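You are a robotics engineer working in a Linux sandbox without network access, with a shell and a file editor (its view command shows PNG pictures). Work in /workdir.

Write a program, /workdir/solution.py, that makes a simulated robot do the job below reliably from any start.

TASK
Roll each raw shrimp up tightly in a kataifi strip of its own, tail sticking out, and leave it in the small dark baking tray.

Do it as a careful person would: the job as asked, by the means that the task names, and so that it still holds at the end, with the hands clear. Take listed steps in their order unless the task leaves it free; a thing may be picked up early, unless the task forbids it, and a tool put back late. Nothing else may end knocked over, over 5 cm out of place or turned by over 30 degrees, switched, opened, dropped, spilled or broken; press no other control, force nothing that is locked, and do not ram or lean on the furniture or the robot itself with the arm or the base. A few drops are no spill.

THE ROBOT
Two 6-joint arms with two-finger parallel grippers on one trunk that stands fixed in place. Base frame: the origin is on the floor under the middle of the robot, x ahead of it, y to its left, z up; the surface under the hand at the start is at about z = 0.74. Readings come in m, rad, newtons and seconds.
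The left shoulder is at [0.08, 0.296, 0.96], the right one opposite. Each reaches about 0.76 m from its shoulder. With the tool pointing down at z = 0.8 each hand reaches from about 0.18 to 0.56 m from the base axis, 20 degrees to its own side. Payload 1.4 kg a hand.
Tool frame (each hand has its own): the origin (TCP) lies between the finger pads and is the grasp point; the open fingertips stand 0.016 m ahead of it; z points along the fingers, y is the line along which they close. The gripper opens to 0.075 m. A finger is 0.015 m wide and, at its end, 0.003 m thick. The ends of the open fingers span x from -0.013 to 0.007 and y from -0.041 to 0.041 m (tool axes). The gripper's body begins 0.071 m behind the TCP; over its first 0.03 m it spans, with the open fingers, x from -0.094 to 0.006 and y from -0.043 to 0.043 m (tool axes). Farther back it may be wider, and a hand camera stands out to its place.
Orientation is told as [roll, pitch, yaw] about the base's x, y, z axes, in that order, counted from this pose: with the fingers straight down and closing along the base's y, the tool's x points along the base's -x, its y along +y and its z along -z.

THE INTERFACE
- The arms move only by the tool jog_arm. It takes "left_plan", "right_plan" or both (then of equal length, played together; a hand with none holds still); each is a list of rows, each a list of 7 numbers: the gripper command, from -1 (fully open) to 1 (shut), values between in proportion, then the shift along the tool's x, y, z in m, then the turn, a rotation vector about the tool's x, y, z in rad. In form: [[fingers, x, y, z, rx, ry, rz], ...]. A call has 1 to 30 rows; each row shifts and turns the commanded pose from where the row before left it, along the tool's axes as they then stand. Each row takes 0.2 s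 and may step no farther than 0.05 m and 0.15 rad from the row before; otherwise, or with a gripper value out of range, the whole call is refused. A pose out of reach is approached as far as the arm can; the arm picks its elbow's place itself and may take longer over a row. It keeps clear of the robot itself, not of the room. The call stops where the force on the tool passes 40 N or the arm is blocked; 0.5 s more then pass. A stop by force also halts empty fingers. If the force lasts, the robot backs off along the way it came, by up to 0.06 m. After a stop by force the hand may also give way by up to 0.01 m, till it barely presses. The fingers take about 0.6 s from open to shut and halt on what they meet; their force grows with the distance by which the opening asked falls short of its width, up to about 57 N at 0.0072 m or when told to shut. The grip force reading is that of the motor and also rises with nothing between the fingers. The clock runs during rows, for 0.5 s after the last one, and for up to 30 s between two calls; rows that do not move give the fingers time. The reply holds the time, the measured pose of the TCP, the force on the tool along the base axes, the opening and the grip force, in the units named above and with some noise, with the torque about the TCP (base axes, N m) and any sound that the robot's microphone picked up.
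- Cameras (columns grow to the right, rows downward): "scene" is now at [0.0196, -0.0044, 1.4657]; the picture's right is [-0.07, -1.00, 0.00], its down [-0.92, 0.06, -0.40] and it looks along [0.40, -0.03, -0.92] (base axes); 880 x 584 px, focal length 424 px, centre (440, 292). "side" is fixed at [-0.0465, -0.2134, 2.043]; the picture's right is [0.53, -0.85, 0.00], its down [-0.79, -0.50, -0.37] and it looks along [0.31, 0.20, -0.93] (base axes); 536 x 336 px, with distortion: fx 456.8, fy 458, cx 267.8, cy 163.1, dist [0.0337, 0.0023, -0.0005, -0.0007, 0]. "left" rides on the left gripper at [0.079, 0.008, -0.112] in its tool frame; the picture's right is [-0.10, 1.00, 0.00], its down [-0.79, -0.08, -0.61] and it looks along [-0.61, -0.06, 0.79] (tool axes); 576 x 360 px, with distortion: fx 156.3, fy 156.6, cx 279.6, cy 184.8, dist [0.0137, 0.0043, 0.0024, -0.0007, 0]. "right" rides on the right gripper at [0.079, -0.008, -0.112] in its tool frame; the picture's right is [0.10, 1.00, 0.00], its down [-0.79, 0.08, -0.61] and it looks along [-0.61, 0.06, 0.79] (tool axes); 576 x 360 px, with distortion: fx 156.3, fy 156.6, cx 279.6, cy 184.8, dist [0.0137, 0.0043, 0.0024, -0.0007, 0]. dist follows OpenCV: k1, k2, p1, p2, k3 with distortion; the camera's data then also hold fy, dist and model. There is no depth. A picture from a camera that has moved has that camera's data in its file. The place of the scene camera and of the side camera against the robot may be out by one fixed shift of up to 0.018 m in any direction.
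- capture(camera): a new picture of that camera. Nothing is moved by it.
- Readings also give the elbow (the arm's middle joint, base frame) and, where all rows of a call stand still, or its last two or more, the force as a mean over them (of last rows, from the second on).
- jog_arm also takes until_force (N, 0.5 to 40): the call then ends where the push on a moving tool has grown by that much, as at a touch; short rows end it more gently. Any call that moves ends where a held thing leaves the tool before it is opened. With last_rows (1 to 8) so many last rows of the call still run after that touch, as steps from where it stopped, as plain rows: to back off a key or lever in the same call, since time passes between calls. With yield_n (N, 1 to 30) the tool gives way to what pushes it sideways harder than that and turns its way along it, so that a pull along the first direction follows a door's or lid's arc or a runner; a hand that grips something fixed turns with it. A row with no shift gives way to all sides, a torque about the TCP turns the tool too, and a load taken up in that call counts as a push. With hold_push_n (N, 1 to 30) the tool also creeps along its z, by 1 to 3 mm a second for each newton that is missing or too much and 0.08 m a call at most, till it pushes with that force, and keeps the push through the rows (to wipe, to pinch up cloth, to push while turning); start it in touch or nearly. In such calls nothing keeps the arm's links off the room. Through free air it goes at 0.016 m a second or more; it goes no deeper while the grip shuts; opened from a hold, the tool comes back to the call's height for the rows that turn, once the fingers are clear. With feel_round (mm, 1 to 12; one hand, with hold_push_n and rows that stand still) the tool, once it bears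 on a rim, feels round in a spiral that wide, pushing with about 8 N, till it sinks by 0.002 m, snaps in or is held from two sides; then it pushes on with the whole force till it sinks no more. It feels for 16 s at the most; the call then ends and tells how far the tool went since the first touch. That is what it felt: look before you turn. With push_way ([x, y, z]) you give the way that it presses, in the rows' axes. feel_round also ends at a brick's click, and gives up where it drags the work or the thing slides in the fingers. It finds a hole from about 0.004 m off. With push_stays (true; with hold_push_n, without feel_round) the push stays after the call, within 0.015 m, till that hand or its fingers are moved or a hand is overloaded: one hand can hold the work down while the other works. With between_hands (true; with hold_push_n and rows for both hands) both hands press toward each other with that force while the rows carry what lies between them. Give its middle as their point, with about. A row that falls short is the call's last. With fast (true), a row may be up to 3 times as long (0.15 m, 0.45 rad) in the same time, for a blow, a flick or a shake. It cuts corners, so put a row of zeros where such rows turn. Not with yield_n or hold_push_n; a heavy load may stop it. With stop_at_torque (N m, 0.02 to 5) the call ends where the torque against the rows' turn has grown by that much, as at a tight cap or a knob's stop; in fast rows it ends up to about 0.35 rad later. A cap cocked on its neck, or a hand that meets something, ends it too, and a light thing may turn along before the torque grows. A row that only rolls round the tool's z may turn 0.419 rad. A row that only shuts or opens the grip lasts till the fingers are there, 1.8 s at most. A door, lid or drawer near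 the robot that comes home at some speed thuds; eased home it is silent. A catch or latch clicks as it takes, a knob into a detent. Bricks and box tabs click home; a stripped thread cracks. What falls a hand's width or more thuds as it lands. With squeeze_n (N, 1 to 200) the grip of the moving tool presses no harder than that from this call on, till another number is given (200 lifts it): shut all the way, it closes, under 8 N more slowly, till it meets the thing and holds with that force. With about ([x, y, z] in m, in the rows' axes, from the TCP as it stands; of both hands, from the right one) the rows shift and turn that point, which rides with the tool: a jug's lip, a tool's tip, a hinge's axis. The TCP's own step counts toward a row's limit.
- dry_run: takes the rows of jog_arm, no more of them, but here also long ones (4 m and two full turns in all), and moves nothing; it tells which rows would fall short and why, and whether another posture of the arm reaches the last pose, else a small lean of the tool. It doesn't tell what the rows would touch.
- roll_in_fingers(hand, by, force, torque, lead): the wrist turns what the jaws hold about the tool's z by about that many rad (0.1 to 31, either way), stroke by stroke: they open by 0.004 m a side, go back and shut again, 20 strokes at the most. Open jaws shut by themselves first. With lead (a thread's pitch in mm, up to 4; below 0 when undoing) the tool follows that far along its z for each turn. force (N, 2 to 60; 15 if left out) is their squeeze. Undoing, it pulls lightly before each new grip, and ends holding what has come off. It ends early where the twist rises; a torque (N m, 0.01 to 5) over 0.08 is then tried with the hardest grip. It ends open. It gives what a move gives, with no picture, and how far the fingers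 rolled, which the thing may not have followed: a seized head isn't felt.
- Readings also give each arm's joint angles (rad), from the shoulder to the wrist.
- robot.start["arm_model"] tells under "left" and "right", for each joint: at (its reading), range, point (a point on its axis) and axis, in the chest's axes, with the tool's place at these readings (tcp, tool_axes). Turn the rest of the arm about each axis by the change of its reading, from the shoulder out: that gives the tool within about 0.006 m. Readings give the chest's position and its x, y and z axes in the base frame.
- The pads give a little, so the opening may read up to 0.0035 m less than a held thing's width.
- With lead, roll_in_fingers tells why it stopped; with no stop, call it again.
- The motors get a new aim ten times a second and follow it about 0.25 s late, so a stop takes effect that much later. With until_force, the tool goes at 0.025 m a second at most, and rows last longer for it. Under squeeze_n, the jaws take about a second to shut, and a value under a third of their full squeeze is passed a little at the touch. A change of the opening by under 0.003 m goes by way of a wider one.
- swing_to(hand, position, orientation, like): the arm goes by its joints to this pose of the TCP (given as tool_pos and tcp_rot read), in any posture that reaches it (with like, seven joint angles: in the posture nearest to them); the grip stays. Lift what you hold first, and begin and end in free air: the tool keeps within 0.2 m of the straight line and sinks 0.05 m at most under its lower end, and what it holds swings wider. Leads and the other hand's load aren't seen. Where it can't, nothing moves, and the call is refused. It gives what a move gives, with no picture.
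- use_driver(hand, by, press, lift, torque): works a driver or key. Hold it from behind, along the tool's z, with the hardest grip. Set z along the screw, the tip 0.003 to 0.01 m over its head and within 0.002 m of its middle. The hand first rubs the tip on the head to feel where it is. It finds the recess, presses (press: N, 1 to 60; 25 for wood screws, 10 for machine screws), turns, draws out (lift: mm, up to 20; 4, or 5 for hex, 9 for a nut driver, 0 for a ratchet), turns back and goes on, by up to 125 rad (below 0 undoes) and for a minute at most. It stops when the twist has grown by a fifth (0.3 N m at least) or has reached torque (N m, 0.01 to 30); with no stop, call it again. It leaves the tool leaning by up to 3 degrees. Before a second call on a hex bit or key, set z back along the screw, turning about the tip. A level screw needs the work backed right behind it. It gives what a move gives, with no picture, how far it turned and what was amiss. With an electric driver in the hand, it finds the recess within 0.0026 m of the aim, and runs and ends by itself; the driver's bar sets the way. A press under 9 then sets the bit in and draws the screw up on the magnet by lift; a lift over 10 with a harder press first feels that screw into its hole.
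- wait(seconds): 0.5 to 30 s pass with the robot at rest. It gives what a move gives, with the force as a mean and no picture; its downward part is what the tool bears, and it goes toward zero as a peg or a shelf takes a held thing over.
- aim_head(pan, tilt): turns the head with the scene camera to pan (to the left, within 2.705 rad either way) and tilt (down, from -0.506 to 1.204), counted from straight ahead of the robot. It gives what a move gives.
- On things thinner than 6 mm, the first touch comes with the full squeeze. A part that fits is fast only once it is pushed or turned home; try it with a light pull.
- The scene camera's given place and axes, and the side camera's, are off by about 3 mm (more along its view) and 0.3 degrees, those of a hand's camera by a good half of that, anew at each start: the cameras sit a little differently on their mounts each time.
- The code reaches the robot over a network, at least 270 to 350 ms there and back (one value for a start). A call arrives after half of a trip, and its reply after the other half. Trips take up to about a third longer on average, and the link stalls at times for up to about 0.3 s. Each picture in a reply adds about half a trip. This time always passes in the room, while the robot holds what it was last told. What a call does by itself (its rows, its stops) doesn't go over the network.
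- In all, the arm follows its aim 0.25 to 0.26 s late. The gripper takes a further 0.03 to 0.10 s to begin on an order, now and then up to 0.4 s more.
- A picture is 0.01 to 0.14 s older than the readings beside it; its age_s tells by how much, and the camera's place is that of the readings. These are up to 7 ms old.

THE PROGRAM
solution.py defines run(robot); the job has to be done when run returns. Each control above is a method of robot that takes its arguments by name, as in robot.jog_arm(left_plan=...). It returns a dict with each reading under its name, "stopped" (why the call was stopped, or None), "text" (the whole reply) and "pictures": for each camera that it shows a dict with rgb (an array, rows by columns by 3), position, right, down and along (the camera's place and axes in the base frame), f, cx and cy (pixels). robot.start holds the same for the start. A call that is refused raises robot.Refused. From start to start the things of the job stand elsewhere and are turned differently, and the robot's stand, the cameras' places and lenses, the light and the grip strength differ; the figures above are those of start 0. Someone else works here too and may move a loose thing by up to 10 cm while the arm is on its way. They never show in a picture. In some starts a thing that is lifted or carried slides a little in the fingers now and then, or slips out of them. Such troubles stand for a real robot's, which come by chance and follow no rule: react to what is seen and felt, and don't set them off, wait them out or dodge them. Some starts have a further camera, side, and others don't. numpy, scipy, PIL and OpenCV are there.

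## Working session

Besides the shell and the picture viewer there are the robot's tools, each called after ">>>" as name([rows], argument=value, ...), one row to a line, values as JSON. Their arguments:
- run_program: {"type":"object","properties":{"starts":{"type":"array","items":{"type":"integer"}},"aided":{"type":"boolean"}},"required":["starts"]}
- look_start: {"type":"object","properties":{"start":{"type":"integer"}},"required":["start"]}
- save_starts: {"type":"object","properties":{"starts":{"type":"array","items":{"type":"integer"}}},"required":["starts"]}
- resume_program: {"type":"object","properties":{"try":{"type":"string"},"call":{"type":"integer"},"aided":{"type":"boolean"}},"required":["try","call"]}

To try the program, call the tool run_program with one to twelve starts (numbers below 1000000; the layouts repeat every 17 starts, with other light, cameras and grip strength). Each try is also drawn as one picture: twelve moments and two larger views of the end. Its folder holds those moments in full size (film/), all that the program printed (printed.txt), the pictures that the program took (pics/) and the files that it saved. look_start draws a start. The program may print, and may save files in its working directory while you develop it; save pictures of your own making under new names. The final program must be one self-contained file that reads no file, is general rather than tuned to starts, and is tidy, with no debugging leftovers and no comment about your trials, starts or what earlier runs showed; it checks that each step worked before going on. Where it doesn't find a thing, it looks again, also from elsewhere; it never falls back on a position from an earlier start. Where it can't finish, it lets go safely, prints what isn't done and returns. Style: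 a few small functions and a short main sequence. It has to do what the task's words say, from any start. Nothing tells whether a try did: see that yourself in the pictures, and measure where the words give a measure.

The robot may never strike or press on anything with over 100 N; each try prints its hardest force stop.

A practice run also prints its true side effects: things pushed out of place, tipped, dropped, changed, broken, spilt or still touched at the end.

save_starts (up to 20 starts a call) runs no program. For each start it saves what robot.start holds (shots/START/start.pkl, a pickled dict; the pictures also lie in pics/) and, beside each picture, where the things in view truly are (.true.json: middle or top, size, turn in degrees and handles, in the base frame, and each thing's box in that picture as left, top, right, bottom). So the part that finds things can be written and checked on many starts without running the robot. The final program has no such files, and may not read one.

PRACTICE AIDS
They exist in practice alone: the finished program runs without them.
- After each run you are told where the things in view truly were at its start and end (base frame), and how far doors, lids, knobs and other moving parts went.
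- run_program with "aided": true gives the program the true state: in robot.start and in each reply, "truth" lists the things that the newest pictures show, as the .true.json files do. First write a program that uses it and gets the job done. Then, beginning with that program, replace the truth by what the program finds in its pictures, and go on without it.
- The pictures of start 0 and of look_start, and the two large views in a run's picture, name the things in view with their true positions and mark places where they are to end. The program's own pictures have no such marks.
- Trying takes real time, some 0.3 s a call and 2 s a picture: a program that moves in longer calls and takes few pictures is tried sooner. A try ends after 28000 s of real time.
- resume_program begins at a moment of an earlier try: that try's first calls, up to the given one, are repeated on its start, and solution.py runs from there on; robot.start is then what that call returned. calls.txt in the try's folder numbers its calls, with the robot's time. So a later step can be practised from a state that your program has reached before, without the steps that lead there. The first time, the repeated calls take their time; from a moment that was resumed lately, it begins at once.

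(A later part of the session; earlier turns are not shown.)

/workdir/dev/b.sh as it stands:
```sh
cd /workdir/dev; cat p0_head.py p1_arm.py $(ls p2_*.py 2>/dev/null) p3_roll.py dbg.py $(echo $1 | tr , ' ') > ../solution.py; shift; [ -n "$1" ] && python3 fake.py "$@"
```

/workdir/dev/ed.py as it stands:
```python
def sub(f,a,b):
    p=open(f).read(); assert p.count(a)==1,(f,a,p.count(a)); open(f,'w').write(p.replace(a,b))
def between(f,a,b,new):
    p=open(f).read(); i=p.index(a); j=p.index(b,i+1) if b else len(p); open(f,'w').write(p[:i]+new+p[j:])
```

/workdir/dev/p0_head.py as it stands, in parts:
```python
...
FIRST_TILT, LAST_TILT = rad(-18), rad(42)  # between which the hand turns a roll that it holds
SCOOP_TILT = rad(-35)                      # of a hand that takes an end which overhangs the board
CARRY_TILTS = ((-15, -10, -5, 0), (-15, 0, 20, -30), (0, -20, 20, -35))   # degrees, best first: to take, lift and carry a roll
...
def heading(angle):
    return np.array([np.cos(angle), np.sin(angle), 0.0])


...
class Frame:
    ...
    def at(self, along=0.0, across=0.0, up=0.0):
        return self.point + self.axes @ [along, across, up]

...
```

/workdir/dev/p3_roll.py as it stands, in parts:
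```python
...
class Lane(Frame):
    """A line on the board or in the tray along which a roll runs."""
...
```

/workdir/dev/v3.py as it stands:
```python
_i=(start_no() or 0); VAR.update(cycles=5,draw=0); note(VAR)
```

```bash
cd /workdir/dev; sed -n 420,614p p3_roll.py; cat dbg.py
```

```text
    if not arm.holds():
        raise Stuck("the folded shrimp slipped out of the fingers")
    hand = partial(goal.hand, arm, tilt=tilts[3], lean=lean)
    up = radius + 0.003 + 0.009 * abs(np.sin(tilts[3]))
    arm.move(hand(0.004, up + 0.004, depth=CARRY_DEPTH), hand(0, up, depth=CARRY_DEPTH), step=0.004)
    tell(arm, goal, 'down') #DBG
    let_go(arm, hand(0, up, depth=-0.018), hand(0, radius, depth=-0.035), opening=0.06)
    tell(arm, goal, 'left') #DBG
    side_view(arm, goal, 'left') #DBG


def hand_over(bench, roll, seat, tail_side):
    """Turn the roll with the left hand so that it lies across the board, where the right one can take it to its seat."""
    left, right, board = bench.left, bench.right, bench.board
    yaw = wrapped(roll.yaw + np.pi / 2)
    goals = [Lane(board.at(max(-0.06, 0.33 - board.point[0])) - back * heading(yaw), yaw) for back in (0.02, 0.05, 0.08, -0.01, -0.04)]

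    def strain(goal):
        plans = plan_carry(left, roll, goal, PASSING_TILTS), plan_carry(right, goal, seat, SETTING_TILTS)
        return np.inf if None in plans else sum(max(lean, LEANS[0]) for _, lean in plans) + plans[1][0][0] - plans[1][0][3]

    goal = min(goals, key=strain)
    bench.park(right)
    carry_roll(left, roll, goal, tail_side, PASSING_TILTS)
    bench.park(left)
    return goal


def wall_lane(tray, yaw, middle):
    """The lane that leaves a side wall of the tray with about this heading and has the tray's middle so far across."""
    yaw = tray.yaw + np.pi / 2 * np.sign(np.sin(yaw - tray.yaw))
    return Lane(Frame(tray.point, yaw).at(-TRAY_INSIDE[1] / 2, -middle), yaw)


def choose_wall(bench, yaw, tail_side, end):
    """A lane from the side wall of the tray that suits the right hand's hold on a roll with this heading, near one end."""
    tray = bench.survey(find_tray, "the tray is not to be seen")
    sense = np.sign(np.sin(yaw - Lane(tray.point, yaw).hand(bench.right)[3]))
    room = TRAY_INSIDE[0] / 2 - 0.012 - (GRIP_TO_TAIL if tail_side * end * sense < 0 else GRIP_TO_HEAD + 0.009)
    middle = sense * max(end * room, NEAREST_LANE - tray.point[0])
    return wall_lane(tray, sense * np.pi / 2, middle), middle


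def measure_wall(arm, wall, middle):
    """The lane from the wall as it is seen and felt from close by, or None if the tray is not there."""
    lean = need(arm.least_lean(wall.hand(arm, 0.04), wall.hand(arm, 0.04, 0.06)), "the tray is out of reach")
    arm.travel(wall.hand(arm, FOLD_RADIUS, FOLD_RADIUS, LOOK_TILT, -0.06, lean=lean), 0.06)
    if (wall := arm.seek(find_wall, wall, middle)) is None:
        return None
    spot = wall.hand(arm, 0.04, lean=lean)
    arm.move(raised(spot, 0.04), opening=0.004, swing=0.12, free=True)
    wall.point[2] = arm.feel(spot)
    note('tray floor %.1f' % (1000 * (wall.point[2] - TRAY_FLOOR_Z))) #DBG
    arm.move(raised(spot, 0.03), wall.hand(arm, FOLD_RADIUS, FOLD_RADIUS, LOOK_TILT, -0.035, lean=lean), opening=0.06, free=True)
    wall = find_wall(arm.look(), wall, middle) or wall
    arm.move(raised(arm.place, 0.03))
    return wall


def ride_over(arm, roll, radius, first, press, lean):
    """Roll forward under the leading fingertip, from this angle off the top, till both fingers can close on the roll.

    Returns how far the roll has run."""
    angles = np.linspace(first, np.pi / 2 + FIRST_TILT, 9)
    runs = radius * (angles - first)
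    outs = radius + np.interp(angles, [max(first, 0) + rad(20), angles[-1]], [-press, 0.0035])
    widths = np.maximum(2 * radius * np.sin(angles - FIRST_TILT) + 0.004, 0.012)

    def finger(angle, run, out, width):
        return roll.back_finger(arm, run + out * np.sin(angle), radius + out * np.cos(angle), FIRST_TILT, -width - 0.003, lean)

    arm.move(raised(finger(first, 0, radius + 0.006, widths[0]), 0.012), opening=widths[0], swing=0.14, free=True)
    arm.move(finger(first, 0, radius + 0.004, widths[0]), *map(finger, angles, runs, outs, widths), opening=[widths[0], *widths], step=0.005)
    return runs[-1]


def stroke(arm, wall, roll, radius, length, press, lean):
    """Roll the roll forward by about this length and bring it back to the wall. Returns its radius as the fingers felt it."""
    turning = length / (radius + 0.002) - np.pi / 2
    first = np.clip(LAST_TILT - turning, rad(V('first', -20)), rad(30))
    last = np.clip(turning + first, rad(20), LAST_TILT)
    hand, across = partial(roll.hand, arm, lean=lean), wall.local(roll.point)[1]
    back = partial(wall.hand, arm, across=across - np.clip(0.3 * across, -0.004, 0.004), lean=lean)
    run = ride_over(arm, roll, radius, first, press, lean)
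    tell(arm, roll, '  rode %.0f' % (1000 * run)) #DBG
    if arm.grip(0, GENTLE) < 0.02:
        note('MISSED %.0f' % (1000 * arm.width)) #DBG
        let_go(arm, hand(run, radius, FIRST_TILT, -0.022), back(radius, radius, LOOK_TILT, -0.035), opening=0.06)
        return radius
    radius, tilts = arm.width / 2 + 0.001, np.linspace(FIRST_TILT, last, 8)
    rolling = [hand(run + radius * (tilt - FIRST_TILT), radius + up, tilt, -0.001) for tilt, up in zip(tilts, np.linspace(0, 0.002, 8))]
    along = radius + V('gap', WALL_GAP)
    arm.move(*rolling[1:], raised(rolling[-1], 0.004), back(along, radius + 0.006, last, -0.001), back(along, radius + 0.0015, last, -0.001),
             step=0.006, swing=0.2)
    tell(arm, wall, '  back') #DBG
    let_go(arm, back(along, radius, last, -0.022), back(along, radius, LOOK_TILT, -0.035), opening=0.06)
    return radius


def look_in_tray(bench, wall, middle, across, radius, lean):
    """The lane from the wall and the roll as they now lie. The roll is sought at the wall first, then farther out."""
    arm = bench.right
    for _ in range(3):
        for along, back in ((radius, 0.035), (0.05, 0.055), (0.09, 0.055), (radius, 0.065)):
            arm.move(wall.hand(arm, along, radius, LOOK_TILT, -back, across, lean), opening=0.06, free=True)
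            view = arm.look()
            if (seen := find_wall(view, wall, middle)) is None:
                continue
            Lane.moved = wall.local(seen.point)[0] #DBG
            wall = Lane(seen.point, wall.yaw + 0.5 * (seen.yaw - wall.yaw))
            if roll := find_roll(view, Lane(wall.at(along, across), wall.yaw), radius):
                return wall, roll
        floor, across = wall.point[2], 0.0
        wall = wall_lane(bench.survey(find_tray, "the tray is not to be seen"), wall.yaw, middle)
        wall.point[2] = floor
        arm.travel(wall.hand(arm, 0.04, 0.07, LOOK_TILT, lean=lean))
    raise Stuck("the roll is not to be seen in the tray")


def wind(bench, wall, middle, radius=FOLD_RADIUS, before=STRIP_LENGTH):
    """Roll forward and draw back to the wall, which keeps the roll from unwinding, until no strip is left.

    Returns the wall's lane as it was last seen."""
    arm, across, idle = bench.right, 0.0, 0
    lean = need(arm.least_lean(wall.hand(arm, 0.0, 0.02, FIRST_TILT), wall.hand(arm, 0.015, 0.013, LAST_TILT),
                               wall.hand(arm, 0.06, 0.013, LAST_TILT), leans=np.sort(LEANS)), "the tray is out of reach")
    note('lean %.0f' % np.degrees(lean)) #DBG
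    for _ in range(V('cycles', 20)):
        wall, roll = look_in_tray(bench, wall, middle, across, radius, lean)
        tell_cycle(arm, wall, roll, Lane.moved, radius) #DBG
        if roll.loose < (0.025 if before > 0.033 else 0.033):
            return wall
        before, idle = roll.loose, (idle + 1 if roll.loose > before - 0.006 else 0)
        along, across, _ = wall.local(roll.point)
        roll = Lane(wall.at(max(along + 0.003, radius), across), wall.yaw)
        radius = stroke(arm, wall, roll, radius, before - 0.008 + 0.008 * idle, 0.003 + 0.001 * min(idle, 2), lean)
    raise Stuck("the strip does not wind up")


def roll_up(bench, second):
    """Lay a shrimp on the next strip, fold the strip over it, carry both to the tray and wind the rest of the strip on."""
    lane = ready_strip(bench)
    set_way(bench, lane) #DBG
    for _ in range(4):
        lane, shrimp = lay_shrimp(bench, lane)
        if roll := fold_flap(bench, lane, shrimp):
            break
    else:
        raise Stuck("the shrimp does not stay on its strip")
    tail_side = -np.sign(np.sin(shrimp.yaw - lane.yaw))
    for _ in range(3):
        wall, middle = choose_wall(bench, roll.yaw + second * np.pi / 2, tail_side, 1 if second else -1)
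        if wall := measure_wall(bench.right, wall, middle):
            break
    else:
        raise Stuck("the tray is not to be seen from close by")
    seat = Lane(wall.at(FOLD_RADIUS - 0.001), wall.yaw)
    if second:
        roll = hand_over(bench, roll, seat, tail_side)
    carry_roll(bench.right, roll, seat, tail_side, SETTING_TILTS)
    wall = wind(bench, wall, middle)
    end_view(bench.right, wall) #DBG
    return wall, middle


def check_roll(bench, wall, middle):
    """Look at a finished roll once more, and wind it up again if it has come open."""
    arm = bench.right
    arm.move(raised(arm.place, 0.04), free=True)
    lean = need(arm.least_lean(wall.hand(arm, 0.04, 0.06)), "the tray is out of reach")
    arm.travel(wall.hand(arm, 0.04, 0.07, LOOK_TILT, lean=lean))
    note('check') #DBG
    wind(bench, wall, middle, ROLL_RADIUS, 0.0)


def main(robot):
    bench, finished = Bench(robot), []

    def attempt(what, step, *arguments):
        try:
            return step(*arguments)
        except Stuck as reason:
            print(f"Not done: {what}, since {reason}")
            note("STUCK", reason) #DBG
            for arm in (bench.right, bench.left):
                arm.grip(0.05)

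    if attempt("both rolls", get_ready, bench):
        for second in (0, 1):
            if second not in V('rolls', (0, 1)): continue #DBG
            finished.append(attempt(f"roll {second + 1}", roll_up, bench, second))
    if len(finished) == 2 and finished[0]:
        attempt("roll 1", check_roll, bench, *finished[0])
    bench.park(bench.right, bench.left)
    bench.survey(find_tray, '') #DBG
import pickle, builtins, os, re
np.set_printoptions(precision=4, suppress=True, linewidth=200)
_LOG=open('log.txt','w'); _N=[0]
def note(*a,**k): builtins.print(*a,file=_LOG,**k); _LOG.flush()
def start_no():
    m=re.search(r'start(\d+)',os.getcwd()); return int(m.group(1)) if m else None
VAR={}
def V(name,default): return VAR.get(name,default)
class Spy:
    def __init__(s,r): s.r=r; s.start=r.start; s.Refused=r.Refused; s.truth=r.start.get('truth'); s.t=0; s.fake=getattr(r,'is_fake',None) is True if type(r).__name__=='Fake' else False
    def __getattr__(s,n):
        def f(**k):
            rep=getattr(s.r,n)(**k)
            if rep.get('truth') is not None: s.truth=rep['truth']
            s.t=rep.get('time_s',s.t); return rep
        return f
def things(robot,name):
    t=robot.truth or []; t=t['things'] if isinstance(t,dict) else t
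    return [x for x in t if name in x['name'] and ('centre' in x or 'top' in x)]
def run(robot):
    try: SPY[0]=Spy(robot); main(SPY[0])
    except Exception:
        import traceback; note(traceback.format_exc()); builtins.print('EXC')
def keep(robot,tag,view,near=None,got=None,**more):
    if robot.fake: return
    _N[0]+=1; d=dict(view.__dict__); d['rgb']=view.rgb.astype(np.uint8)
    pickle.dump(dict(view=d,truth=robot.truth,near=near and (near.point,near.yaw),got=got,t=robot.t,**more),open('d%03d_%s.pkl'%(_N[0],tag),'wb'))
def grip_point(t): return np.array(t['centre'])+0.021*heading(rad(t['yaw']))
def strip_ends(t): c=np.array(t['own_corners']); return np.array([c[:2].mean(0),c[2:].mean(0)])
WAY={1:1,-1:1}
def way_of(ln): return WAY[1]
def roll_now(robot,ln):
    t=min(things(robot,'raw'),key=lambda t:np.linalg.norm(grip_point(t)-ln.at(0.03))); c=grip_point(t)
    k=min((strip_ends(s)[::way_of(ln)] for s in things(robot,'strip')),key=lambda k:np.linalg.norm(k[0]-c))
    return ln.local(c),wrapped(rad(t['yaw'])-ln.yaw),t['tilt'],ln.local(k)
def tell(a,ln,tag):
    if a.robot.fake or not a.robot.truth: return note(tag)
    tip=ln.local(a.true_place(a.joints)[:3])*1000
    try: c,y,t,k=roll_now(a.robot,ln)
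    except Exception: return note(tag,'?')
    c=c*1000; k=k*1000; d=k[0]-c
    note('%s w%.0f tip%.0f,%.0f s%.0f,%.0f,%.0f y%d a%.0f r%.0f o%.0f L%.0f,%.0f,%.0f'%(tag,a.width*1000,tip[0],tip[2],*c,np.degrees(wrapped(y-np.pi/2,np.pi)),np.degrees(np.arctan2(-d[0],-d[2]))%360,np.hypot(d[0],d[2]),d[1],k[1,0]-c[0],k[1,1]-c[1],k[1,2]))
def tell_cycle(a,wall,roll,moved,radius):
    s=wall.local(roll.point)*1000; head='c w%+.0f s%.0f,%.0f l%.0f r%.1f'%(1000*moved,s[0],s[1],1000*roll.loose,1000*radius)
    if a.robot.fake or not a.robot.truth: return note(head)
    try:
        t=min(things(a.robot,'raw'),key=lambda t:np.linalg.norm(grip_point(t)-roll.point)); h=heading(rad(t['yaw'])); c=grip_point(t)
        k=min((strip_ends(s)[::way_of(wall)] for s in things(a.robot,'strip')),key=lambda k:np.linalg.norm(k[0]-c)); d=(k[0]-c)@wall.axes; e=(k[1]-c)@wall.axes
        tr=things(a.robot,'tray')[0]; tray=Frame(tr.get('centre',tr.get('top')),wrapped(rad(tr['yaw']+90),np.pi))
        note(head,'T g%.0f z%.0f a%.0f L%.0f,%.0f i%.0f o%.0f y%.0f'%(85-1000*abs(tray.local(c)[1]),1000*(c[2]-0.744),np.degrees(np.arctan2(-d[0],-d[2]))%360,1000*e[0],1000*(k[1,2]-0.744),1000*(k[0]-c)@h,1000*(k[1]-c)@h,np.degrees(np.arcsin(h@wall.axes[:,0]))))
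    except Exception as x: note(head,'?')
def pic(a,tag,at):
    v=a.look(); _N[0]+=1; c=v.pixels(at).round().astype(int); im=v.rgb[max(0,c[1]-45):c[1]+45,c[0]-50:c[0]+50]
    if a.robot.fake or not im.size: return
    im=cv2.resize(im,(300,270),interpolation=cv2.INTER_CUBIC).clip(0,255).astype(np.uint8)
    cv2.putText(im,'%s %s'%(start_no(),tag),(3,14),0,0.5,(0,255,0)); cv2.imwrite('snap%03d.png'%_N[0],im[...,::-1])
def end_view(a,wall):
    a.move(raised(a.place,0.01)); lean=a.least_lean(wall.hand(a,0.015,0.05),leans=rad([35,30,25,20,10]))
    if lean:
        a.move(wall.hand(a,0.015,0.05,lean=lean),opening=0.07,free=True); pic(a,'end',wall.at(0.015,0,0.015))
    note('t%.0f'%a.robot.t)
_feel=Arm.feel
Arm.feel=lambda a,p: (a.move(p),p[2])[1] if a.robot.fake else _feel(a,p)
SPY=[None]
def _dump(tag,f):
    def g(view,*a,**k):
        r=f(view,*a,**k); near=a[0] if a else None
        keep(SPY[0],tag,view,near,None,way=dict(WAY),args=[x for x in a[1:]],arm='',found=(r.point,r.yaw) if isinstance(r,Frame) else None)
        if r is None: note('NONE',tag,_N[0])
        return r
    return g
find_shrimp=_dump('shrimp',find_shrimp); find_end=_dump('end',find_end); find_roll=_dump('roll',find_roll); find_wall=_dump('wall',find_wall); find_board=_dump('scene',find_board)
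def set_way(b,ln):
    if b.robot.fake or not b.robot.truth: return
    k=min((strip_ends(s) for s in things(b.robot,'strip')),key=lambda k:np.linalg.norm(k.mean(0)-ln.at(0.115))); w=1 if np.linalg.norm(k[0]-ln.point)<np.linalg.norm(k[1]-ln.point) else -1
    WAY[1]=w; note('lane',(ln.local(k[::w])*1000).round().tolist(),'t%.0f'%b.robot.t)
def tell_put(a,place,end=' | '):
    if a.robot.fake or not a.robot.truth: return
    try:
        tip=a.true_place(a.joints)[:3]; t=min(things(a.robot,'raw'),key=lambda t:np.linalg.norm(grip_point(t)-tip)); c=grip_point(t)
        k=min((strip_ends(s) for s in things(a.robot,'strip')),key=lambda k:np.linalg.norm(k.mean(0)-tip))
        note('z%.1f F%.0f s%.0f,%.0f,%.1f n%.0f'%(1000*(tip[2]-place[2]),a.reply[a.name+'_wrist_force'][2],*(1000*(c-tip)[:2]),1000*(c[2]-0.762),1000*np.linalg.norm(k[1]-k[0])),end=end)
    except Exception: note('?',end=end)
def side_view(a,ln,tag):
    if not V('views',0): return
    here,op=a.place,a.opening; lean=a.least_lean(ln.hand(a,0.0,0.06),leans=rad([45,40,35,30,25,20]))
    if lean:
        a.move(raised(here,0.015),ln.hand(a,0.0,0.06,lean=lean),opening=0.075,swing=0.14); pic(a,tag,ln.at(0,0,0.015)); a.move(raised(here,0.015),here,opening=op,swing=0.14)
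_CL=open('calls.log','w'); _play=Arm.play
def _logged(a,rows,**o):
    ok=_play(a,rows,**o); p=a.true_place(a.joints)
    builtins.print('%.1f %s n%d'%(a.robot.t,a.name[0],len(rows)),(p[:3]*1000).round(1),np.degrees(p[3:]).round(),'q',np.degrees(a.joints).round(),'F',np.round(a.reply[a.name+'_wrist_force']),'w%.1f'%(1000*a.width),*[((grip_point(t)-p[:3])*1000).round() for t in things(a.robot,'raw') if np.linalg.norm(grip_point(t)-p[:3])<0.13],'' if ok else 'STOP',file=_CL); _CL.flush(); return ok
Arm.play=_logged
_move=Arm.move
def _checked(a,*places,**k):
    ok=_move(a,*places,**k)
    if ok:
        d=a.true_place(a.goal)-places[-1]; d[3]=wrapped(d[3])
        if np.linalg.norm(d[:3])>0.002 or np.abs(d[3:]).max()>0.06: note('FAR %s'%a.name[0],(d[:3]*1000).round(),np.degrees(d[3:]).round())
    return ok
Arm.move=_checked
```

```bash
cd /workdir/dev; cat p2_see.py; cat stub.py; cat brief.py
```

```text
# ---------------------------------------------------------------- seeing

def woodiness(tint):
    return np.clip(tint[..., 0] / 0.15, 0, 1)


def yellowness(tint):
    redder = tint[..., 0] - 0.36 * tint[..., 1]
    return np.clip(tint[..., 1] / 0.14 - 0.25, 0, 1) * np.clip(0.9 - redder / 0.09, 0, 1) * (redder > -0.2)


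def darkness(tint):
    dark = np.clip(-(tint[..., 0] + tint[..., 1]) / 0.25, 0, 1) * (tint[..., 0] > -0.3)
    return np.where(tint[..., 2] > -2.8, dark, 0.4)        # black lies outside the picture


def greyness(tint, grey):
    distance = np.linalg.norm((tint[..., :2] - grey) / [0.07, 0.085], axis=-1)
    return np.exp(-distance ** 4) * np.clip(tint[..., 2] / 0.4 + 3, 0, 1)


def box_outline(size, along, across):
    return np.maximum(np.abs(along) - size[0] / 2, np.abs(across) - size[1] / 2)


def shrimp_outline(along, across):
    radius = np.interp(along, [-0.053, -0.03, -0.005, 0.017], [0.0055, 0.008, 0.0102, 0.0097])
    return np.maximum(np.hypot(np.maximum(along - 0.017, 0), across) - radius, -0.053 - along)


def matches(values, points, outline, half, band, angles, depth=1.0):
    """Places where the values are high inside an outline, to this depth, and low in a band round it.

    Returns (score, frame) pairs, best first."""
    cell = np.linalg.norm(points[1, 0] - points[0, 0])
    steps = np.arange(-int(half / cell), int(half / cell) + 1) * cell
    offsets = steps[:, None, None] * unit(points[1, 0] - points[0, 0]) + steps[None, :, None] * unit(points[0, 1] - points[0, 0])
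    scores = []
    for angle in angles:
        distance = outline(offsets @ heading(angle), offsets @ heading(angle + np.pi / 2))
        core, body, whole = (np.clip(0.5 - (distance - edge) / cell, 0, 1) for edge in (-depth, 0, band))
        inside, outside = body - core, whole - body
        scores.append(cv2.filter2D(np.float32(values), -1, np.float32(inside / inside.sum() - outside / outside.sum())))
    best, turns = np.max(scores, 0), np.argmax(scores, 0)
    peaks = np.argwhere(best == ndimage.maximum_filter(best, int(0.06 / cell)))
    return sorted(((best[i, j], Frame(points[i, j], angles[turns[i, j]])) for i, j in peaks), key=lambda match: -match[0])


def granite_tint(view, board):
    """The colour of the counter beside the board, against which all tints of this camera are told."""
    points = grid(Frame(board.at(up=COUNTER_Z - BOARD_Z), board.yaw), (-0.16, 0.13), (-0.19, 0.19), 0.002)
    colours = view.colours(points)[box_outline(BOARD_SIZE, *board.local(points).transpose(2, 0, 1)[:2]) > 0.015]
    return np.median(tint_of(colours[colours.sum(1) > 30]), 0)


def find_board(view):
    """The board's top. The camera's height is put right by the board's known size."""
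    points = grid(Frame(UP * BOARD_Z, 0), (0.17, 0.75), (-0.45, 0.45), 0.004)
    view.white = np.median(tint_of(view.colours(points[20:110, 15:-15])), (0, 1))
    score, board = matches(woodiness(view.tints(points)), points, partial(box_outline, BOARD_SIZE), 0.22, 0.02,
                           rad(np.arange(-30, 31, 2)))[0]
    if score < 0.35:
        return None
    for reach in (8, 3):
        sides, rays = board_edges(view, board, reach)

        def misses(change):
            moved = Frame(board.point + change[:3], board.yaw + change[3])
            return 3 * edge_misses(view.position, view.axes, sides, rays, moved)

        change = robust_fit(misses, np.zeros(4), np.array([0.02, 0.02, 0.012, 0.1]), np.geomspace(0.05, 0.01, 4))
        board = Frame(board.point + change[:3] * [1, 1, 0], board.yaw + change[3])
        view.position[2] -= change[2]
    view.white = granite_tint(view, board)
    return board


def find_strips(view, board):
    """The middle of each strip that lies flat on the board, from right to left."""
    points = grid(board, (-0.19, 0.17), (-0.23, 0.19), 0.002)
    found = matches(yellowness(view.tints(points)), points, partial(box_outline, (STRIP_LENGTH, STRIP_WIDTH)), 0.135, 0.012,
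                    rad(np.arange(-90, 90, 1)))
    return sorted((Lane(strip.point, strip.yaw) for score, strip in found[:2] if score > 0.5), key=lambda strip: strip.point[1])


def find_tray(view, board):
    points = grid(Frame(board.point * [1, 1, 0] + [0, 0, TRAY_RIM_Z], 0), (-0.3, 0.3), (-0.56, -0.1), 0.002)
    tint = view.tints(points)
    score, tray = matches(darkness(tint), points, partial(box_outline, TRAY_SIZE), 0.15, 0.015, rad(np.arange(-40, 41, 2)))[0]
    return Frame([*tray.point[:2], TRAY_FLOOR_Z], tray.yaw) if score > 0.35 else None


def find_shrimps(view, grey, around, size, cell, angles):
    """Bare shrimps near this point of a floor, clearest first: frames under their thickest part that point to the head."""
    points = grid(Frame(around + UP * SHRIMP_RADIUS, 0), (-size[0], size[0]), (-size[1], size[1]), cell)
    found = matches(greyness(view.tints(points), grey), points, shrimp_outline, 0.065, 0.007, angles)
    return [(score, Frame(shrimp.at(up=-SHRIMP_RADIUS), shrimp.yaw)) for score, shrimp in found if score > 0.1]


def strip_white(view, strips):
    """The counter's tint for this camera, told from the strips that it sees."""
    colours = np.concatenate([view.colours(grid(strip, (-0.09, 0.09), (-0.01, 0.01), 0.002)).reshape(-1, 3) for strip in strips])
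    colours = colours[colours.sum(1) > 0.5 * np.percentile(colours.sum(1), 90)]
    return np.median(tint_of(colours), 0) - STRIP_TINT


def end_outline(along, across):
    return np.maximum(np.abs(across) - STRIP_WIDTH / 2, -along)


def find_shrimp(view, near, swing):
    """The bare shrimp that lies close to this frame, along it within so many degrees, or None. In doubt it points the same way."""
    angles = near.yaw + rad(np.arange(-swing, swing, 3))
    found = [(score - doubt - np.linalg.norm(shrimp.point - near.point), shrimp) for flip, doubt in ((0, 0), (np.pi, 0.02))
             for score, shrimp in find_shrimps(view, SHADED_TINT, near.point, (0.075, 0.075), 0.0015, angles + flip) if score > 0.35]
    return max(found, key=lambda match: match[0])[1] if found else None


def find_bare_shrimps(view, board):
    """Shrimps on the board or on the counter to its left, each with how clearly it shows."""
    middle, size = np.array([0.46, board.point[1] + 0.16, COUNTER_Z + 0.003]), np.array([0.29, 0.34])
    found = [(score, shrimp) for score, shrimp in find_shrimps(view, SHRIMP_TINT, middle, size, 0.002, rad(np.arange(0, 360, 5)))
             if score > 0.5 and np.all(np.abs(shrimp.point - middle)[:2] < size - 0.03)]
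    for _, shrimp in found:
        if box_outline(BOARD_SIZE, *board.local(shrimp.point)[:2]) < 0.005:
            shrimp.point += (view.position - shrimp.point) * (BOARD_Z - middle[2]) / (view.position[2] - middle[2])
    return found


def find_end(view, lane, reach=0.035):
    """The lane, moved to where the end of its strip lies within this reach along it, or None."""
    points = grid(Frame(lane.at(up=STRIP_THICK), lane.yaw), (-0.035 - reach, 0.035 + reach), (-0.06, 0.06), 0.001)
    found = matches(yellowness(view.tints(points)), points, end_outline, 0.04, 0.008, lane.yaw + rad(np.arange(-6, 7, 2)))
    return next((Lane(end.at(up=-STRIP_THICK), lane.yaw) for score, end in found
                 if score > 0.4 and np.all(np.abs(lane.local(end.point)[:2]) < [reach, 0.035])), None)


def pastry(view, points):
    """Which of these points show kataifi, and not just its mirror image in the tray."""
    tint = view.tints(points)
    yellow = ndimage.median_filter(yellowness(tint), 3) > 0.45
    return yellow & (tint[..., 2] > np.median(tint[yellow, 2]) - 0.85) if yellow.any() else yellow


def find_roll(view, near, radius):
    """A lane that starts under the wrapped shrimp close to this one, or None. It tells where the strip's free end is."""
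    ahead, _, above = near.local(view.position) - UP * radius
    points = grid(Frame(near.at(up=radius), near.yaw), (-0.06, 0.06), (-0.045, 0.045), 0.001)
    sleeve = pastry(view, points)
    back = np.argmax(ndimage.minimum_filter1d(sleeve.sum(1), 9, origin=-4) > 13)
    if not 3 < back < 90 or sleeve[back + 4:back + 24].sum(1).min() < 18:
        return None
    across = np.average(np.arange(90), weights=sleeve[back + 1:back + 7].sum(0))
    roll = Lane(points[back, int(across)] + near.axes @ [(radius + 0.002) * np.hypot(1, ahead / above), 0, -radius], near.yaw)
    flat = pastry(view, grid(Frame(roll.at(up=STRIP_THICK), near.yaw), (-0.01, 0.19), (-0.055, 0.055), 0.001))
    roll.loose = 0.001 * np.argmax(np.cumsum(np.minimum(flat.sum(1), 32) - 14)) - 0.01
    return roll


def find_wall(view, wall, middle):
    """The lane from the tray's wall, moved to where the tray's rim now is, or None. The tray's middle lies so far across."""
    centre = Frame(wall.at(TRAY_INSIDE[1] / 2, middle, TRAY_RIM_Z - TRAY_FLOOR_Z), wall.yaw)
    points = grid(centre, (-0.15, 0.15), (-0.17, 0.17), 0.001)
    found = matches(darkness(view.tints(points)), points, partial(box_outline, TRAY_SIZE[::-1] + 0.004), 0.135, 0.005,
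                    wall.yaw + rad(np.arange(-10, 10.1, 1)), 0.005)
    Lane.score = next((score for score, tray in found if np.linalg.norm(tray.point - centre.point) < 0.035), 0) #DBG2
    return next((Lane(tray.at(-TRAY_INSIDE[1] / 2, -middle, TRAY_FLOOR_Z - TRAY_RIM_Z), tray.yaw) for score, tray in found
                 if score > 0.1 and np.linalg.norm(tray.point - centre.point) < 0.035), None)
def find_board(view):
    bd=things(SPY[0],'board')[0]; return Frame([*bd['centre'][:2],BOARD_Z],wrapped(rad(bd['yaw']+90),np.pi))
_S=[]
def find_strips(view,board):
    if not _S: _S.extend(sorted([Lane([*k.mean(0)[:2],BOARD_Z],np.arctan2(*(k[1]-k[0])[1::-1])) for k in {tuple(strip_ends(s).mean(0).round(2)):strip_ends(s) for s in things(SPY[0],'strip')}.values()],key=lambda s:s.point[1]))
    return list(_S)
_rs=ready_strip
def ready_strip(bench):
    r=_rs(bench); _S.pop(0); return r
def find_tray(view,board):
    t=things(SPY[0],'tray')[0]; return Frame([*t.get('centre',t.get('top'))[:2],TRAY_FLOOR_Z],wrapped(rad(t['yaw']+90),np.pi))
_used=[]
def find_bare_shrimps(view,board):
    c=sorted(things(SPY[0],'raw'),key=lambda t:t['centre'][0])[len(_used)%2:]; _used.append(1)
    return [(0.7,Frame([*grip_point(t)[:2],COUNTER_Z+0.003],rad(t['yaw']))) for t in c]
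def find_shrimp(view,near,swing): return near
def find_end(view,lane,reach=0): return Lane(lane.at(max(reach-0.03,0)),lane.yaw)
def find_roll(view,near,radius):
    r=Lane(near.point,near.yaw); _N[0]+=1; r.loose=0.05*(_N[0]%3); r.aside=0; return r
def find_wall(view,wall,middle): return wall
def strip_white(view,strips): return np.zeros(3)
Arm.learn_from=lambda a,v,b: (a.sightings.append((a.joints,v)),100)[1]
_cal=calibrate
def calibrate(arm,board,strips):
    r=_cal(arm,board,strips); g=np.random.default_rng(int(board.point[0]*1e4)+arm.side+int(os.environ.get('SEED',0)))
    if os.environ.get('SEED'): arm.error[3:6]=rad(g.choice([-6,6],3)); arm.error[6:8]=g.normal(0,0.004,2)
    return r
import re,sys,glob,numpy as np
def slack(L,A): return 230-L-np.interp(A,[0,360,720,1080],[0,72,157,255])
for run in sorted(glob.glob('/workdir/runs/'+sys.argv[1]+'_start'+(sys.argv[2] if sys.argv[2:] else '*'))):
    out=[]; A=None; L0=None
    for l in open(run+'/log.txt'):
        if l.startswith('{'): out.append(re.sub(r"[{}' ]|rolls.: \(0,\),|, .cycles.*","",l.strip()))
        m=re.search(r'^(wrapped|opened|folded|pinched|over|left).* w(\d+) tip(-?\d+),(-?\d+) s(-?\d+),(-?\d+),(-?\d+) y(-?\d+) a(\d+) r(\d+) o(-?\d+) L(-?\d+)',l)
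        if m: out.append('%s%s a%s r%s L%s'%(m[1][:2],m[2] if m[1]=='pinched' else '',m[9],m[10],m[12])); A=int(m[9]); L0=int(m[12])
        m=re.search(r'^c w(\S+) s(-?\d+),(-?\d+) l(-?\d+).* r(\S+) T g(\d+) z(\d+) a(\d+) L(-?\d+),(-?\d+) i(-?\d+) o(-?\d+) y(-?\d+)',l)
        if m and A is not None:
            a,L=int(m[8]),int(m[9]); A=A+((a-A+60)%360-60); out.append('[%s%s L%d/%s g%s k%.0f o%s]'%('w'+m[1]+' ' if abs(int(m[1]))>3 else '',A,L,m[4],m[6],slack(L,A),m[12]))
        elif l.startswith('c '): out.append('['+l.strip()+']')
        if re.match(r'STUCK|MISSED|NONE|STOP|Trace',l): out.append(re.sub(r'stopped in row|\(\w+ hand\):|; the comm.*','',l.strip())[:60])
        if l.startswith('pick'): out.append('p' if not l.strip().endswith('w0.0') else 'p0(%s)'%l.split()[-2])
    print(run.split('start')[-1],' '.join(out))
```

```bash
cd /workdir/dev; cat fake.py; sed -i 's/^SCOOP_TILT = rad(-35) /SCOOP_TILT = rad(-30) /' p0_head.py; echo '_i=(start_no() or 0); VAR.update(cycles=5); note(VAR)' > v3.py; time sh b.sh v3.py,stub.py $(seq 0 16) 2>&1 | cut -c1-400
```

```text
"""kinematic stand-in for the robot: catches slips of the pen before a real run"""
import pickle,sys,json,glob,os,numpy as np
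from scipy.spatial.transform import Rotation as Rot
sys.path.insert(0,'/workdir/dev'); from lib0 import Kin,rot,rv,rpy_of
class Fake:
    is_fake=True
    class Refused(Exception): pass
    def __init__(s,n):
        s.start=pickle.load(open(f'/workdir/shots/{n}/start.pkl','rb')); T={}
        for f in glob.glob(f'/workdir/shots/{n}/pics/*.true.json'):
            for t in json.load(open(f))['things']: T[(t['name'],tuple(t.get('centre',t.get('top'))))]=t
        s.start['truth']=list(T.values()); s.st=dict(s.start); s.t=0; s.bad=[]
        s.K={h:Kin(s.start['arm_model'][h],np.array(s.start['chest position'])) for h in('left','right')}
        s.c={h:(np.array(s.start[h+'_tool_pos']),rot(s.start[h+'_tcp_rot'])) for h in s.K}
    def jog_arm(s,left_plan=None,right_plan=None,**kw):
        for h,pl in(('left',left_plan),('right',right_plan)):
            if pl is None: continue
            assert 1<=len(pl)<=30; p,R=s.c[h]; q=s.st[h+'_joint angles']
            for r in pl:
                assert -1<=r[0]<=1 and np.linalg.norm(r[1:4])<=(0.15 if kw.get("fast") else 0.05) and np.linalg.norm(r[4:])<=0.15,r
                p=p+R@r[1:4]; R=R@rv(r[4:]); q,e=s.K[h].ik(p,R,q)
                if e>1e-3: s.bad.append((h,np.round(p,2).tolist(),round(e*1000)))
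            s.c[h]=p,R; s.st.update({h+'_joint angles':list(q),h+'_tool_pos':list(p),h+'_tcp_rot':list(rpy_of(R)),h+'_width':max(0.025 if r[0]==1 else 0.002,(1-r[0])/2*0.075)}); s.t+=0.2*len(pl)+0.8
        s.st.update({h+'_wrist_force':[0,0,20*(s.c[h][0][2]<0.778)] for h in s.c}); s.st['time_s']=s.t; s.st['text']=''; return dict(s.st)
    def capture(s,camera):
        c=dict(s.start['pictures'][camera])
        if camera in s.c:
            p0,R0=np.array(s.start[camera+'_tool_pos']),rot(s.start[camera+'_tcp_rot']); p,R=s.c[camera]; Q=R@R0.T
            c['position']=p+Q@(c['position']-p0)
            for k in('right','down','along'): c[k]=Q@c[k]
        return {'pictures':{camera:c},'truth':s.start['truth'],'text':'','stopped':None}
    def aim_head(s,**k): return dict(s.st)
    def wait(s,**k): return dict(s.st)
if __name__=='__main__':
    os.makedirs('/tmp/f',exist_ok=True); os.chdir('/tmp/f')
    for n in sys.argv[1:]:
        g={}; exec(open('/workdir/solution.py').read(),g); r=Fake(int(n)); g['run'](r); print("==",n,"time",round(r.t),"|".join(l.strip() for l in open("log.txt") if any(k in l for k in ("FAR","draw ","wrapped","held","pick","carry","STUCK","Error","File"))).replace(" floor","").replace("  "," ")[:600].replace(' 0.0','').replace(' w20.0','').replace('.','').replace('pick','p').replace('carry','c').replace('right','R').replace('left','L'),len(r.bad) or '',max(r.bad,key=lambda b:b[2],default=''))
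== 0 time 354 p L [-34  0 10] z75 w250 w250|held R -5 5 over0 W20|wrapped 40 W20|c R [-15  0  0 42 10]|p L [-76  0 10] z83 w250 w250|held L -5 5 over0 W20|wrapped 40 W20|c L [-15  0 -35 -10 10]|c R [-15  0  0 42 10]  
== 1 time 405 draw L by 113 W20 [-89 -30  5]|p L [-88  0 15] z77 w250 w250|held R -5 5 over0 W20|wrapped 40 W20|c R [-15  0  0 42 10]|draw L by 114 W20 [-89 -30  5]|p L [46 0 10] z85 w250 w250|held L -5 10 over0 W20|wrapped 40 W20|c L [-15 -15 -35 -10 30]|c R [ 0 20 0 42 15]  
== 2 time 433 draw L by 114 W20 [-93 -30  5]|p L [17 0 10] z81 w250 w250|p R [-3 0 10] 10 z46 w250 w250|held R -5 5 over0 W20|wrapped 40 W20|c R [-15  0  0 42 10]|draw L by 114 W20 [-92 -30  5]|p L [44 20 15] z130 w250 w250|held R -5 5 over0 W20|wrapped 40 W20|c L [-15 -15 -35 -10 30]|c R [-10  0 -35 42 10]  
== 3 time 361 p L [-41  0 -5] z75 w250 w250|held R -5 5 over0 W20|wrapped 40 W20|c R [-15  0  0 42 10]|p L [96 0 10] z79 w250 w250|held L -5 5 over0 W20|wrapped 40 W20|c L [-15  0 -20 -10 10]|c R [-15  0  0 42 10]  
== 4 time 362 p L [-66  0 10] z79 w250 w250|held R -5 5 over0 W20|wrapped 40 W20|c R [-15  0  0 42 10]|p L [90 0 10] z86 w250 w250|held L -5 5 over0 W20|wrapped 40 W20|c L [-15  0 -35 -10 10]|c R [-15  0  0 42 10]  
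== 5 time 366 p L [-42  0 20] z77 w250 w250|held R -5 5 over0 W20|wrapped 40 W20|c R [-15  0  0 42 10]|p L [73 0 10] z87 w250 w250|held R -5 25 over0 W20|wrapped 40 W20|c L [ 0  0 -35 -10 10]|c R [-15  0  0 42 10]  
== 6 time 381 draw L by 73 W20 [-88 -30  5]|p L [86 0 20] z83 w250 w250|held R -5 5 over0 W20|wrapped 40 W20|c R [-15 -15  0 42 10]|p L [-100  0  10] z83 w250 w250|held L -5 30 over0 W20|wrapped 40 W20|c L [ 0 20 -35 -10 10]|c R [-15  0  0 42 10]  
== 7 time 410 draw L by 113 W20 [-94 -30  5]|p L [-45  0 20] z75 w250 w250|held R -5 5 over0 W20|wrapped 40 W20|c R [-15 -15  0 42 10]|draw L by 114 W20 [-94 -30  5]|p L [22 0 10] z81 w250 w250|held R -5 5 over0 W20|wrapped 40 W20|c L [-15  0 -35 -10 15]|c R [ -5  0 -35 42 10]  
== 8 time 352 p L [37 0 25] z75 w250 w250|held R -5 5 over0 W20|wrapped 40 W20|c R [-15  0  0 42 10]|p L [-122  0  10] z83 w250 w250|held L -5 25 over0 W20|wrapped 40 W20|c L [ 0  0 -35 -10 10]|c R [-15 -15  0 42 10]  
== 9 time 359 p L [-91  0 25] z72 w250 w250|held R -5 5 over0 W20|wrapped 40 W20|c R [-15  0  0 42 10]|p L [84 0 10] z88 w250 w250|held L -5 25 over0 W20|wrapped 40 W20|c L [ 0  0 -35 -10 10]|c R [-15  0  0 42 10]  
== 10 time 362 p L [-62  0 15] z71 w250 w250|held R -5 5 over0 W20|wrapped 40 W20|c R [-15  0  0 42 10]|p L [-107  0  10] z90 w250 w250|held L -5 5 over0 W20|wrapped 40 W20|c L [-15  0 -35 -10 10]|c R [-15 -15  0 42 10]  
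== 11 time 402 draw L by 94 W20 [-80 -30  5]|p L [-66  0 15] z76 w250 w250|held R -5 5 over0 W20|wrapped 40 W20|c R [-15  0  0 42 10]|draw L by 72 W20 [-79 -30  5]|p L [19 0 10] z81 w250 w250|held L -5 5 over0 W20|wrapped 40 W20|c L [-15  0 -35 -10 10]|c R [-15  0  0 42 10]  
== 12 time 397 draw L by 97 W20 [-90 -30  5]|p L [-96  0 10] z81 w250 w250|held L -5 5 over0 W20|wrapped 40 W20|c R [-5 0 0 42 10]|draw L by 98 W20 [-90 -30  5]|p L [56 0 10] z87 w250 w250|held L -5 5 over0 W20|wrapped 40 W20|c L [-15 -15 -35 -10 10]|c R [ 0 0 0 42 15]  
== 13 time 345 p L [-42  0 10] z76 w250 w250|held L -5 10 over0 W20|wrapped 40 W20|c R [ 0 20 0 42 10]|p L [-85  0 10] z84 w250 w250|held L -5 5 over0 W20|wrapped 40 W20|c L [-15  0 -20 -10 10]|c R [-5 0 0 42 10]  
== 14 time 363 p L [-36  0 10] z78 w250 w250|held R -5 5 over0 W20|wrapped 40 W20|c R [-15  0  0 42 10]|p L [113  0 10] z82 w250 w250|held L -5 5 over0 W20|wrapped 40 W20|c L [-15  0 -35 -10 10]|c R [-15 -15  0 42 10]  
== 15 time 413 draw L by 112 W20 [-88 -30  5]|p L [48 0 10] z80 w250 w250|held R -5 5 over0 W20|wrapped 40 W20|c R [-15  0  0 42 10]|draw L by 109 W20 [-88 -30  5]|p L [66 10 15] z99 w250 w250|held L -5 5 over0 W20|wrapped 40 W20|c L [-15 -15 -35 -10 15]|c R [-10  0 -35 42 10]  
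== 16 time 361 p L [101  0 10] z70 w250 w250|held R -5 5 over0 W20|wrapped 40 W20|c R [-15 -15  0 42 10]|p L [-69  0 10] z83 w250 w250|held L -5 5 over0 W20|wrapped 40 W20|c L [-15 -15 -35 -10 10]|c R [-15  0  0 42 10]  
real	0m38.775s
user	0m38.812s
sys	0m0.152s
```

```bash
cd /workdir/dev; python3 - <<'E'
from ed import *
sub('p3_roll.py','''    goals = [Lane(board.at(max(-0.06, 0.33 - board.point[0])) - back * heading(yaw), yaw) for back in (0.02, 0.05, 0.08, -0.01, -0.04)]
''','''    goals = [Lane(board.at(max(along, 0.33 - board.point[0])) - back * heading(yaw), yaw)
             for along in (-0.06, -0.085) for back in (0.02, 0.05, 0.08, -0.01, -0.04)]
''')
E
sh b.sh v3.py,stub.py 1 2 7 12 15 2>&1 | cut -c1-400; echo '_i=(start_no() or 0); VAR.update(cycles=1,rolls=(0,)); note(VAR)' > v3.py; sh b.sh v3.py
```

```text
== 1 time 405 draw L by 113 W20 [-89 -30  5]|p L [-88  0 15] z77 w250 w250|held R -5 5 over0 W20|wrapped 40 W20|c R [-15  0  0 42 10]|draw L by 114 W20 [-89 -30  5]|p L [46 0 10] z85 w250 w250|held L -5 10 over0 W20|wrapped 40 W20|c L [-15 -15 -35 -10 25]|c R [ 0 20 -20 42 10]  
== 2 time 433 draw L by 114 W20 [-93 -30  5]|p L [17 0 10] z81 w250 w250|p R [-3 0 10] 10 z46 w250 w250|held R -5 5 over0 W20|wrapped 40 W20|c R [-15  0  0 42 10]|draw L by 114 W20 [-92 -30  5]|p L [44 20 15] z130 w250 w250|held R -5 5 over0 W20|wrapped 40 W20|c L [-10  0 -35 -10 25]|c R [-15  0 -35 42 10]  
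== 7 time 410 draw L by 113 W20 [-94 -30  5]|p L [-45  0 20] z75 w250 w250|held R -5 5 over0 W20|wrapped 40 W20|c R [-15 -15  0 42 10]|draw L by 114 W20 [-94 -30  5]|p L [22 0 10] z81 w250 w250|held R -5 5 over0 W20|wrapped 40 W20|c L [-15 -15 -35 -10 20]|c R [-15  0 -35 42 10]  
== 12 time 397 draw L by 97 W20 [-90 -30  5]|p L [-96  0 10] z81 w250 w250|held L -5 5 over0 W20|wrapped 40 W20|c R [-5 0 0 42 10]|draw L by 98 W20 [-90 -30  5]|p L [56 0 10] z87 w250 w250|held L -5 5 over0 W20|wrapped 40 W20|c L [-15 -15 -20 -10 10]|c R [ 0 0 0 42 10]  
== 15 time 413 draw L by 112 W20 [-88 -30  5]|p L [48 0 10] z80 w250 w250|held R -5 5 over0 W20|wrapped 40 W20|c R [-15  0  0 42 10]|draw L by 109 W20 [-88 -30  5]|p L [66 10 15] z99 w250 w250|held L -5 5 over0 W20|wrapped 40 W20|c L [-15  0 -35 -10 10]|c R [-15  0 -35 42 10]  
```

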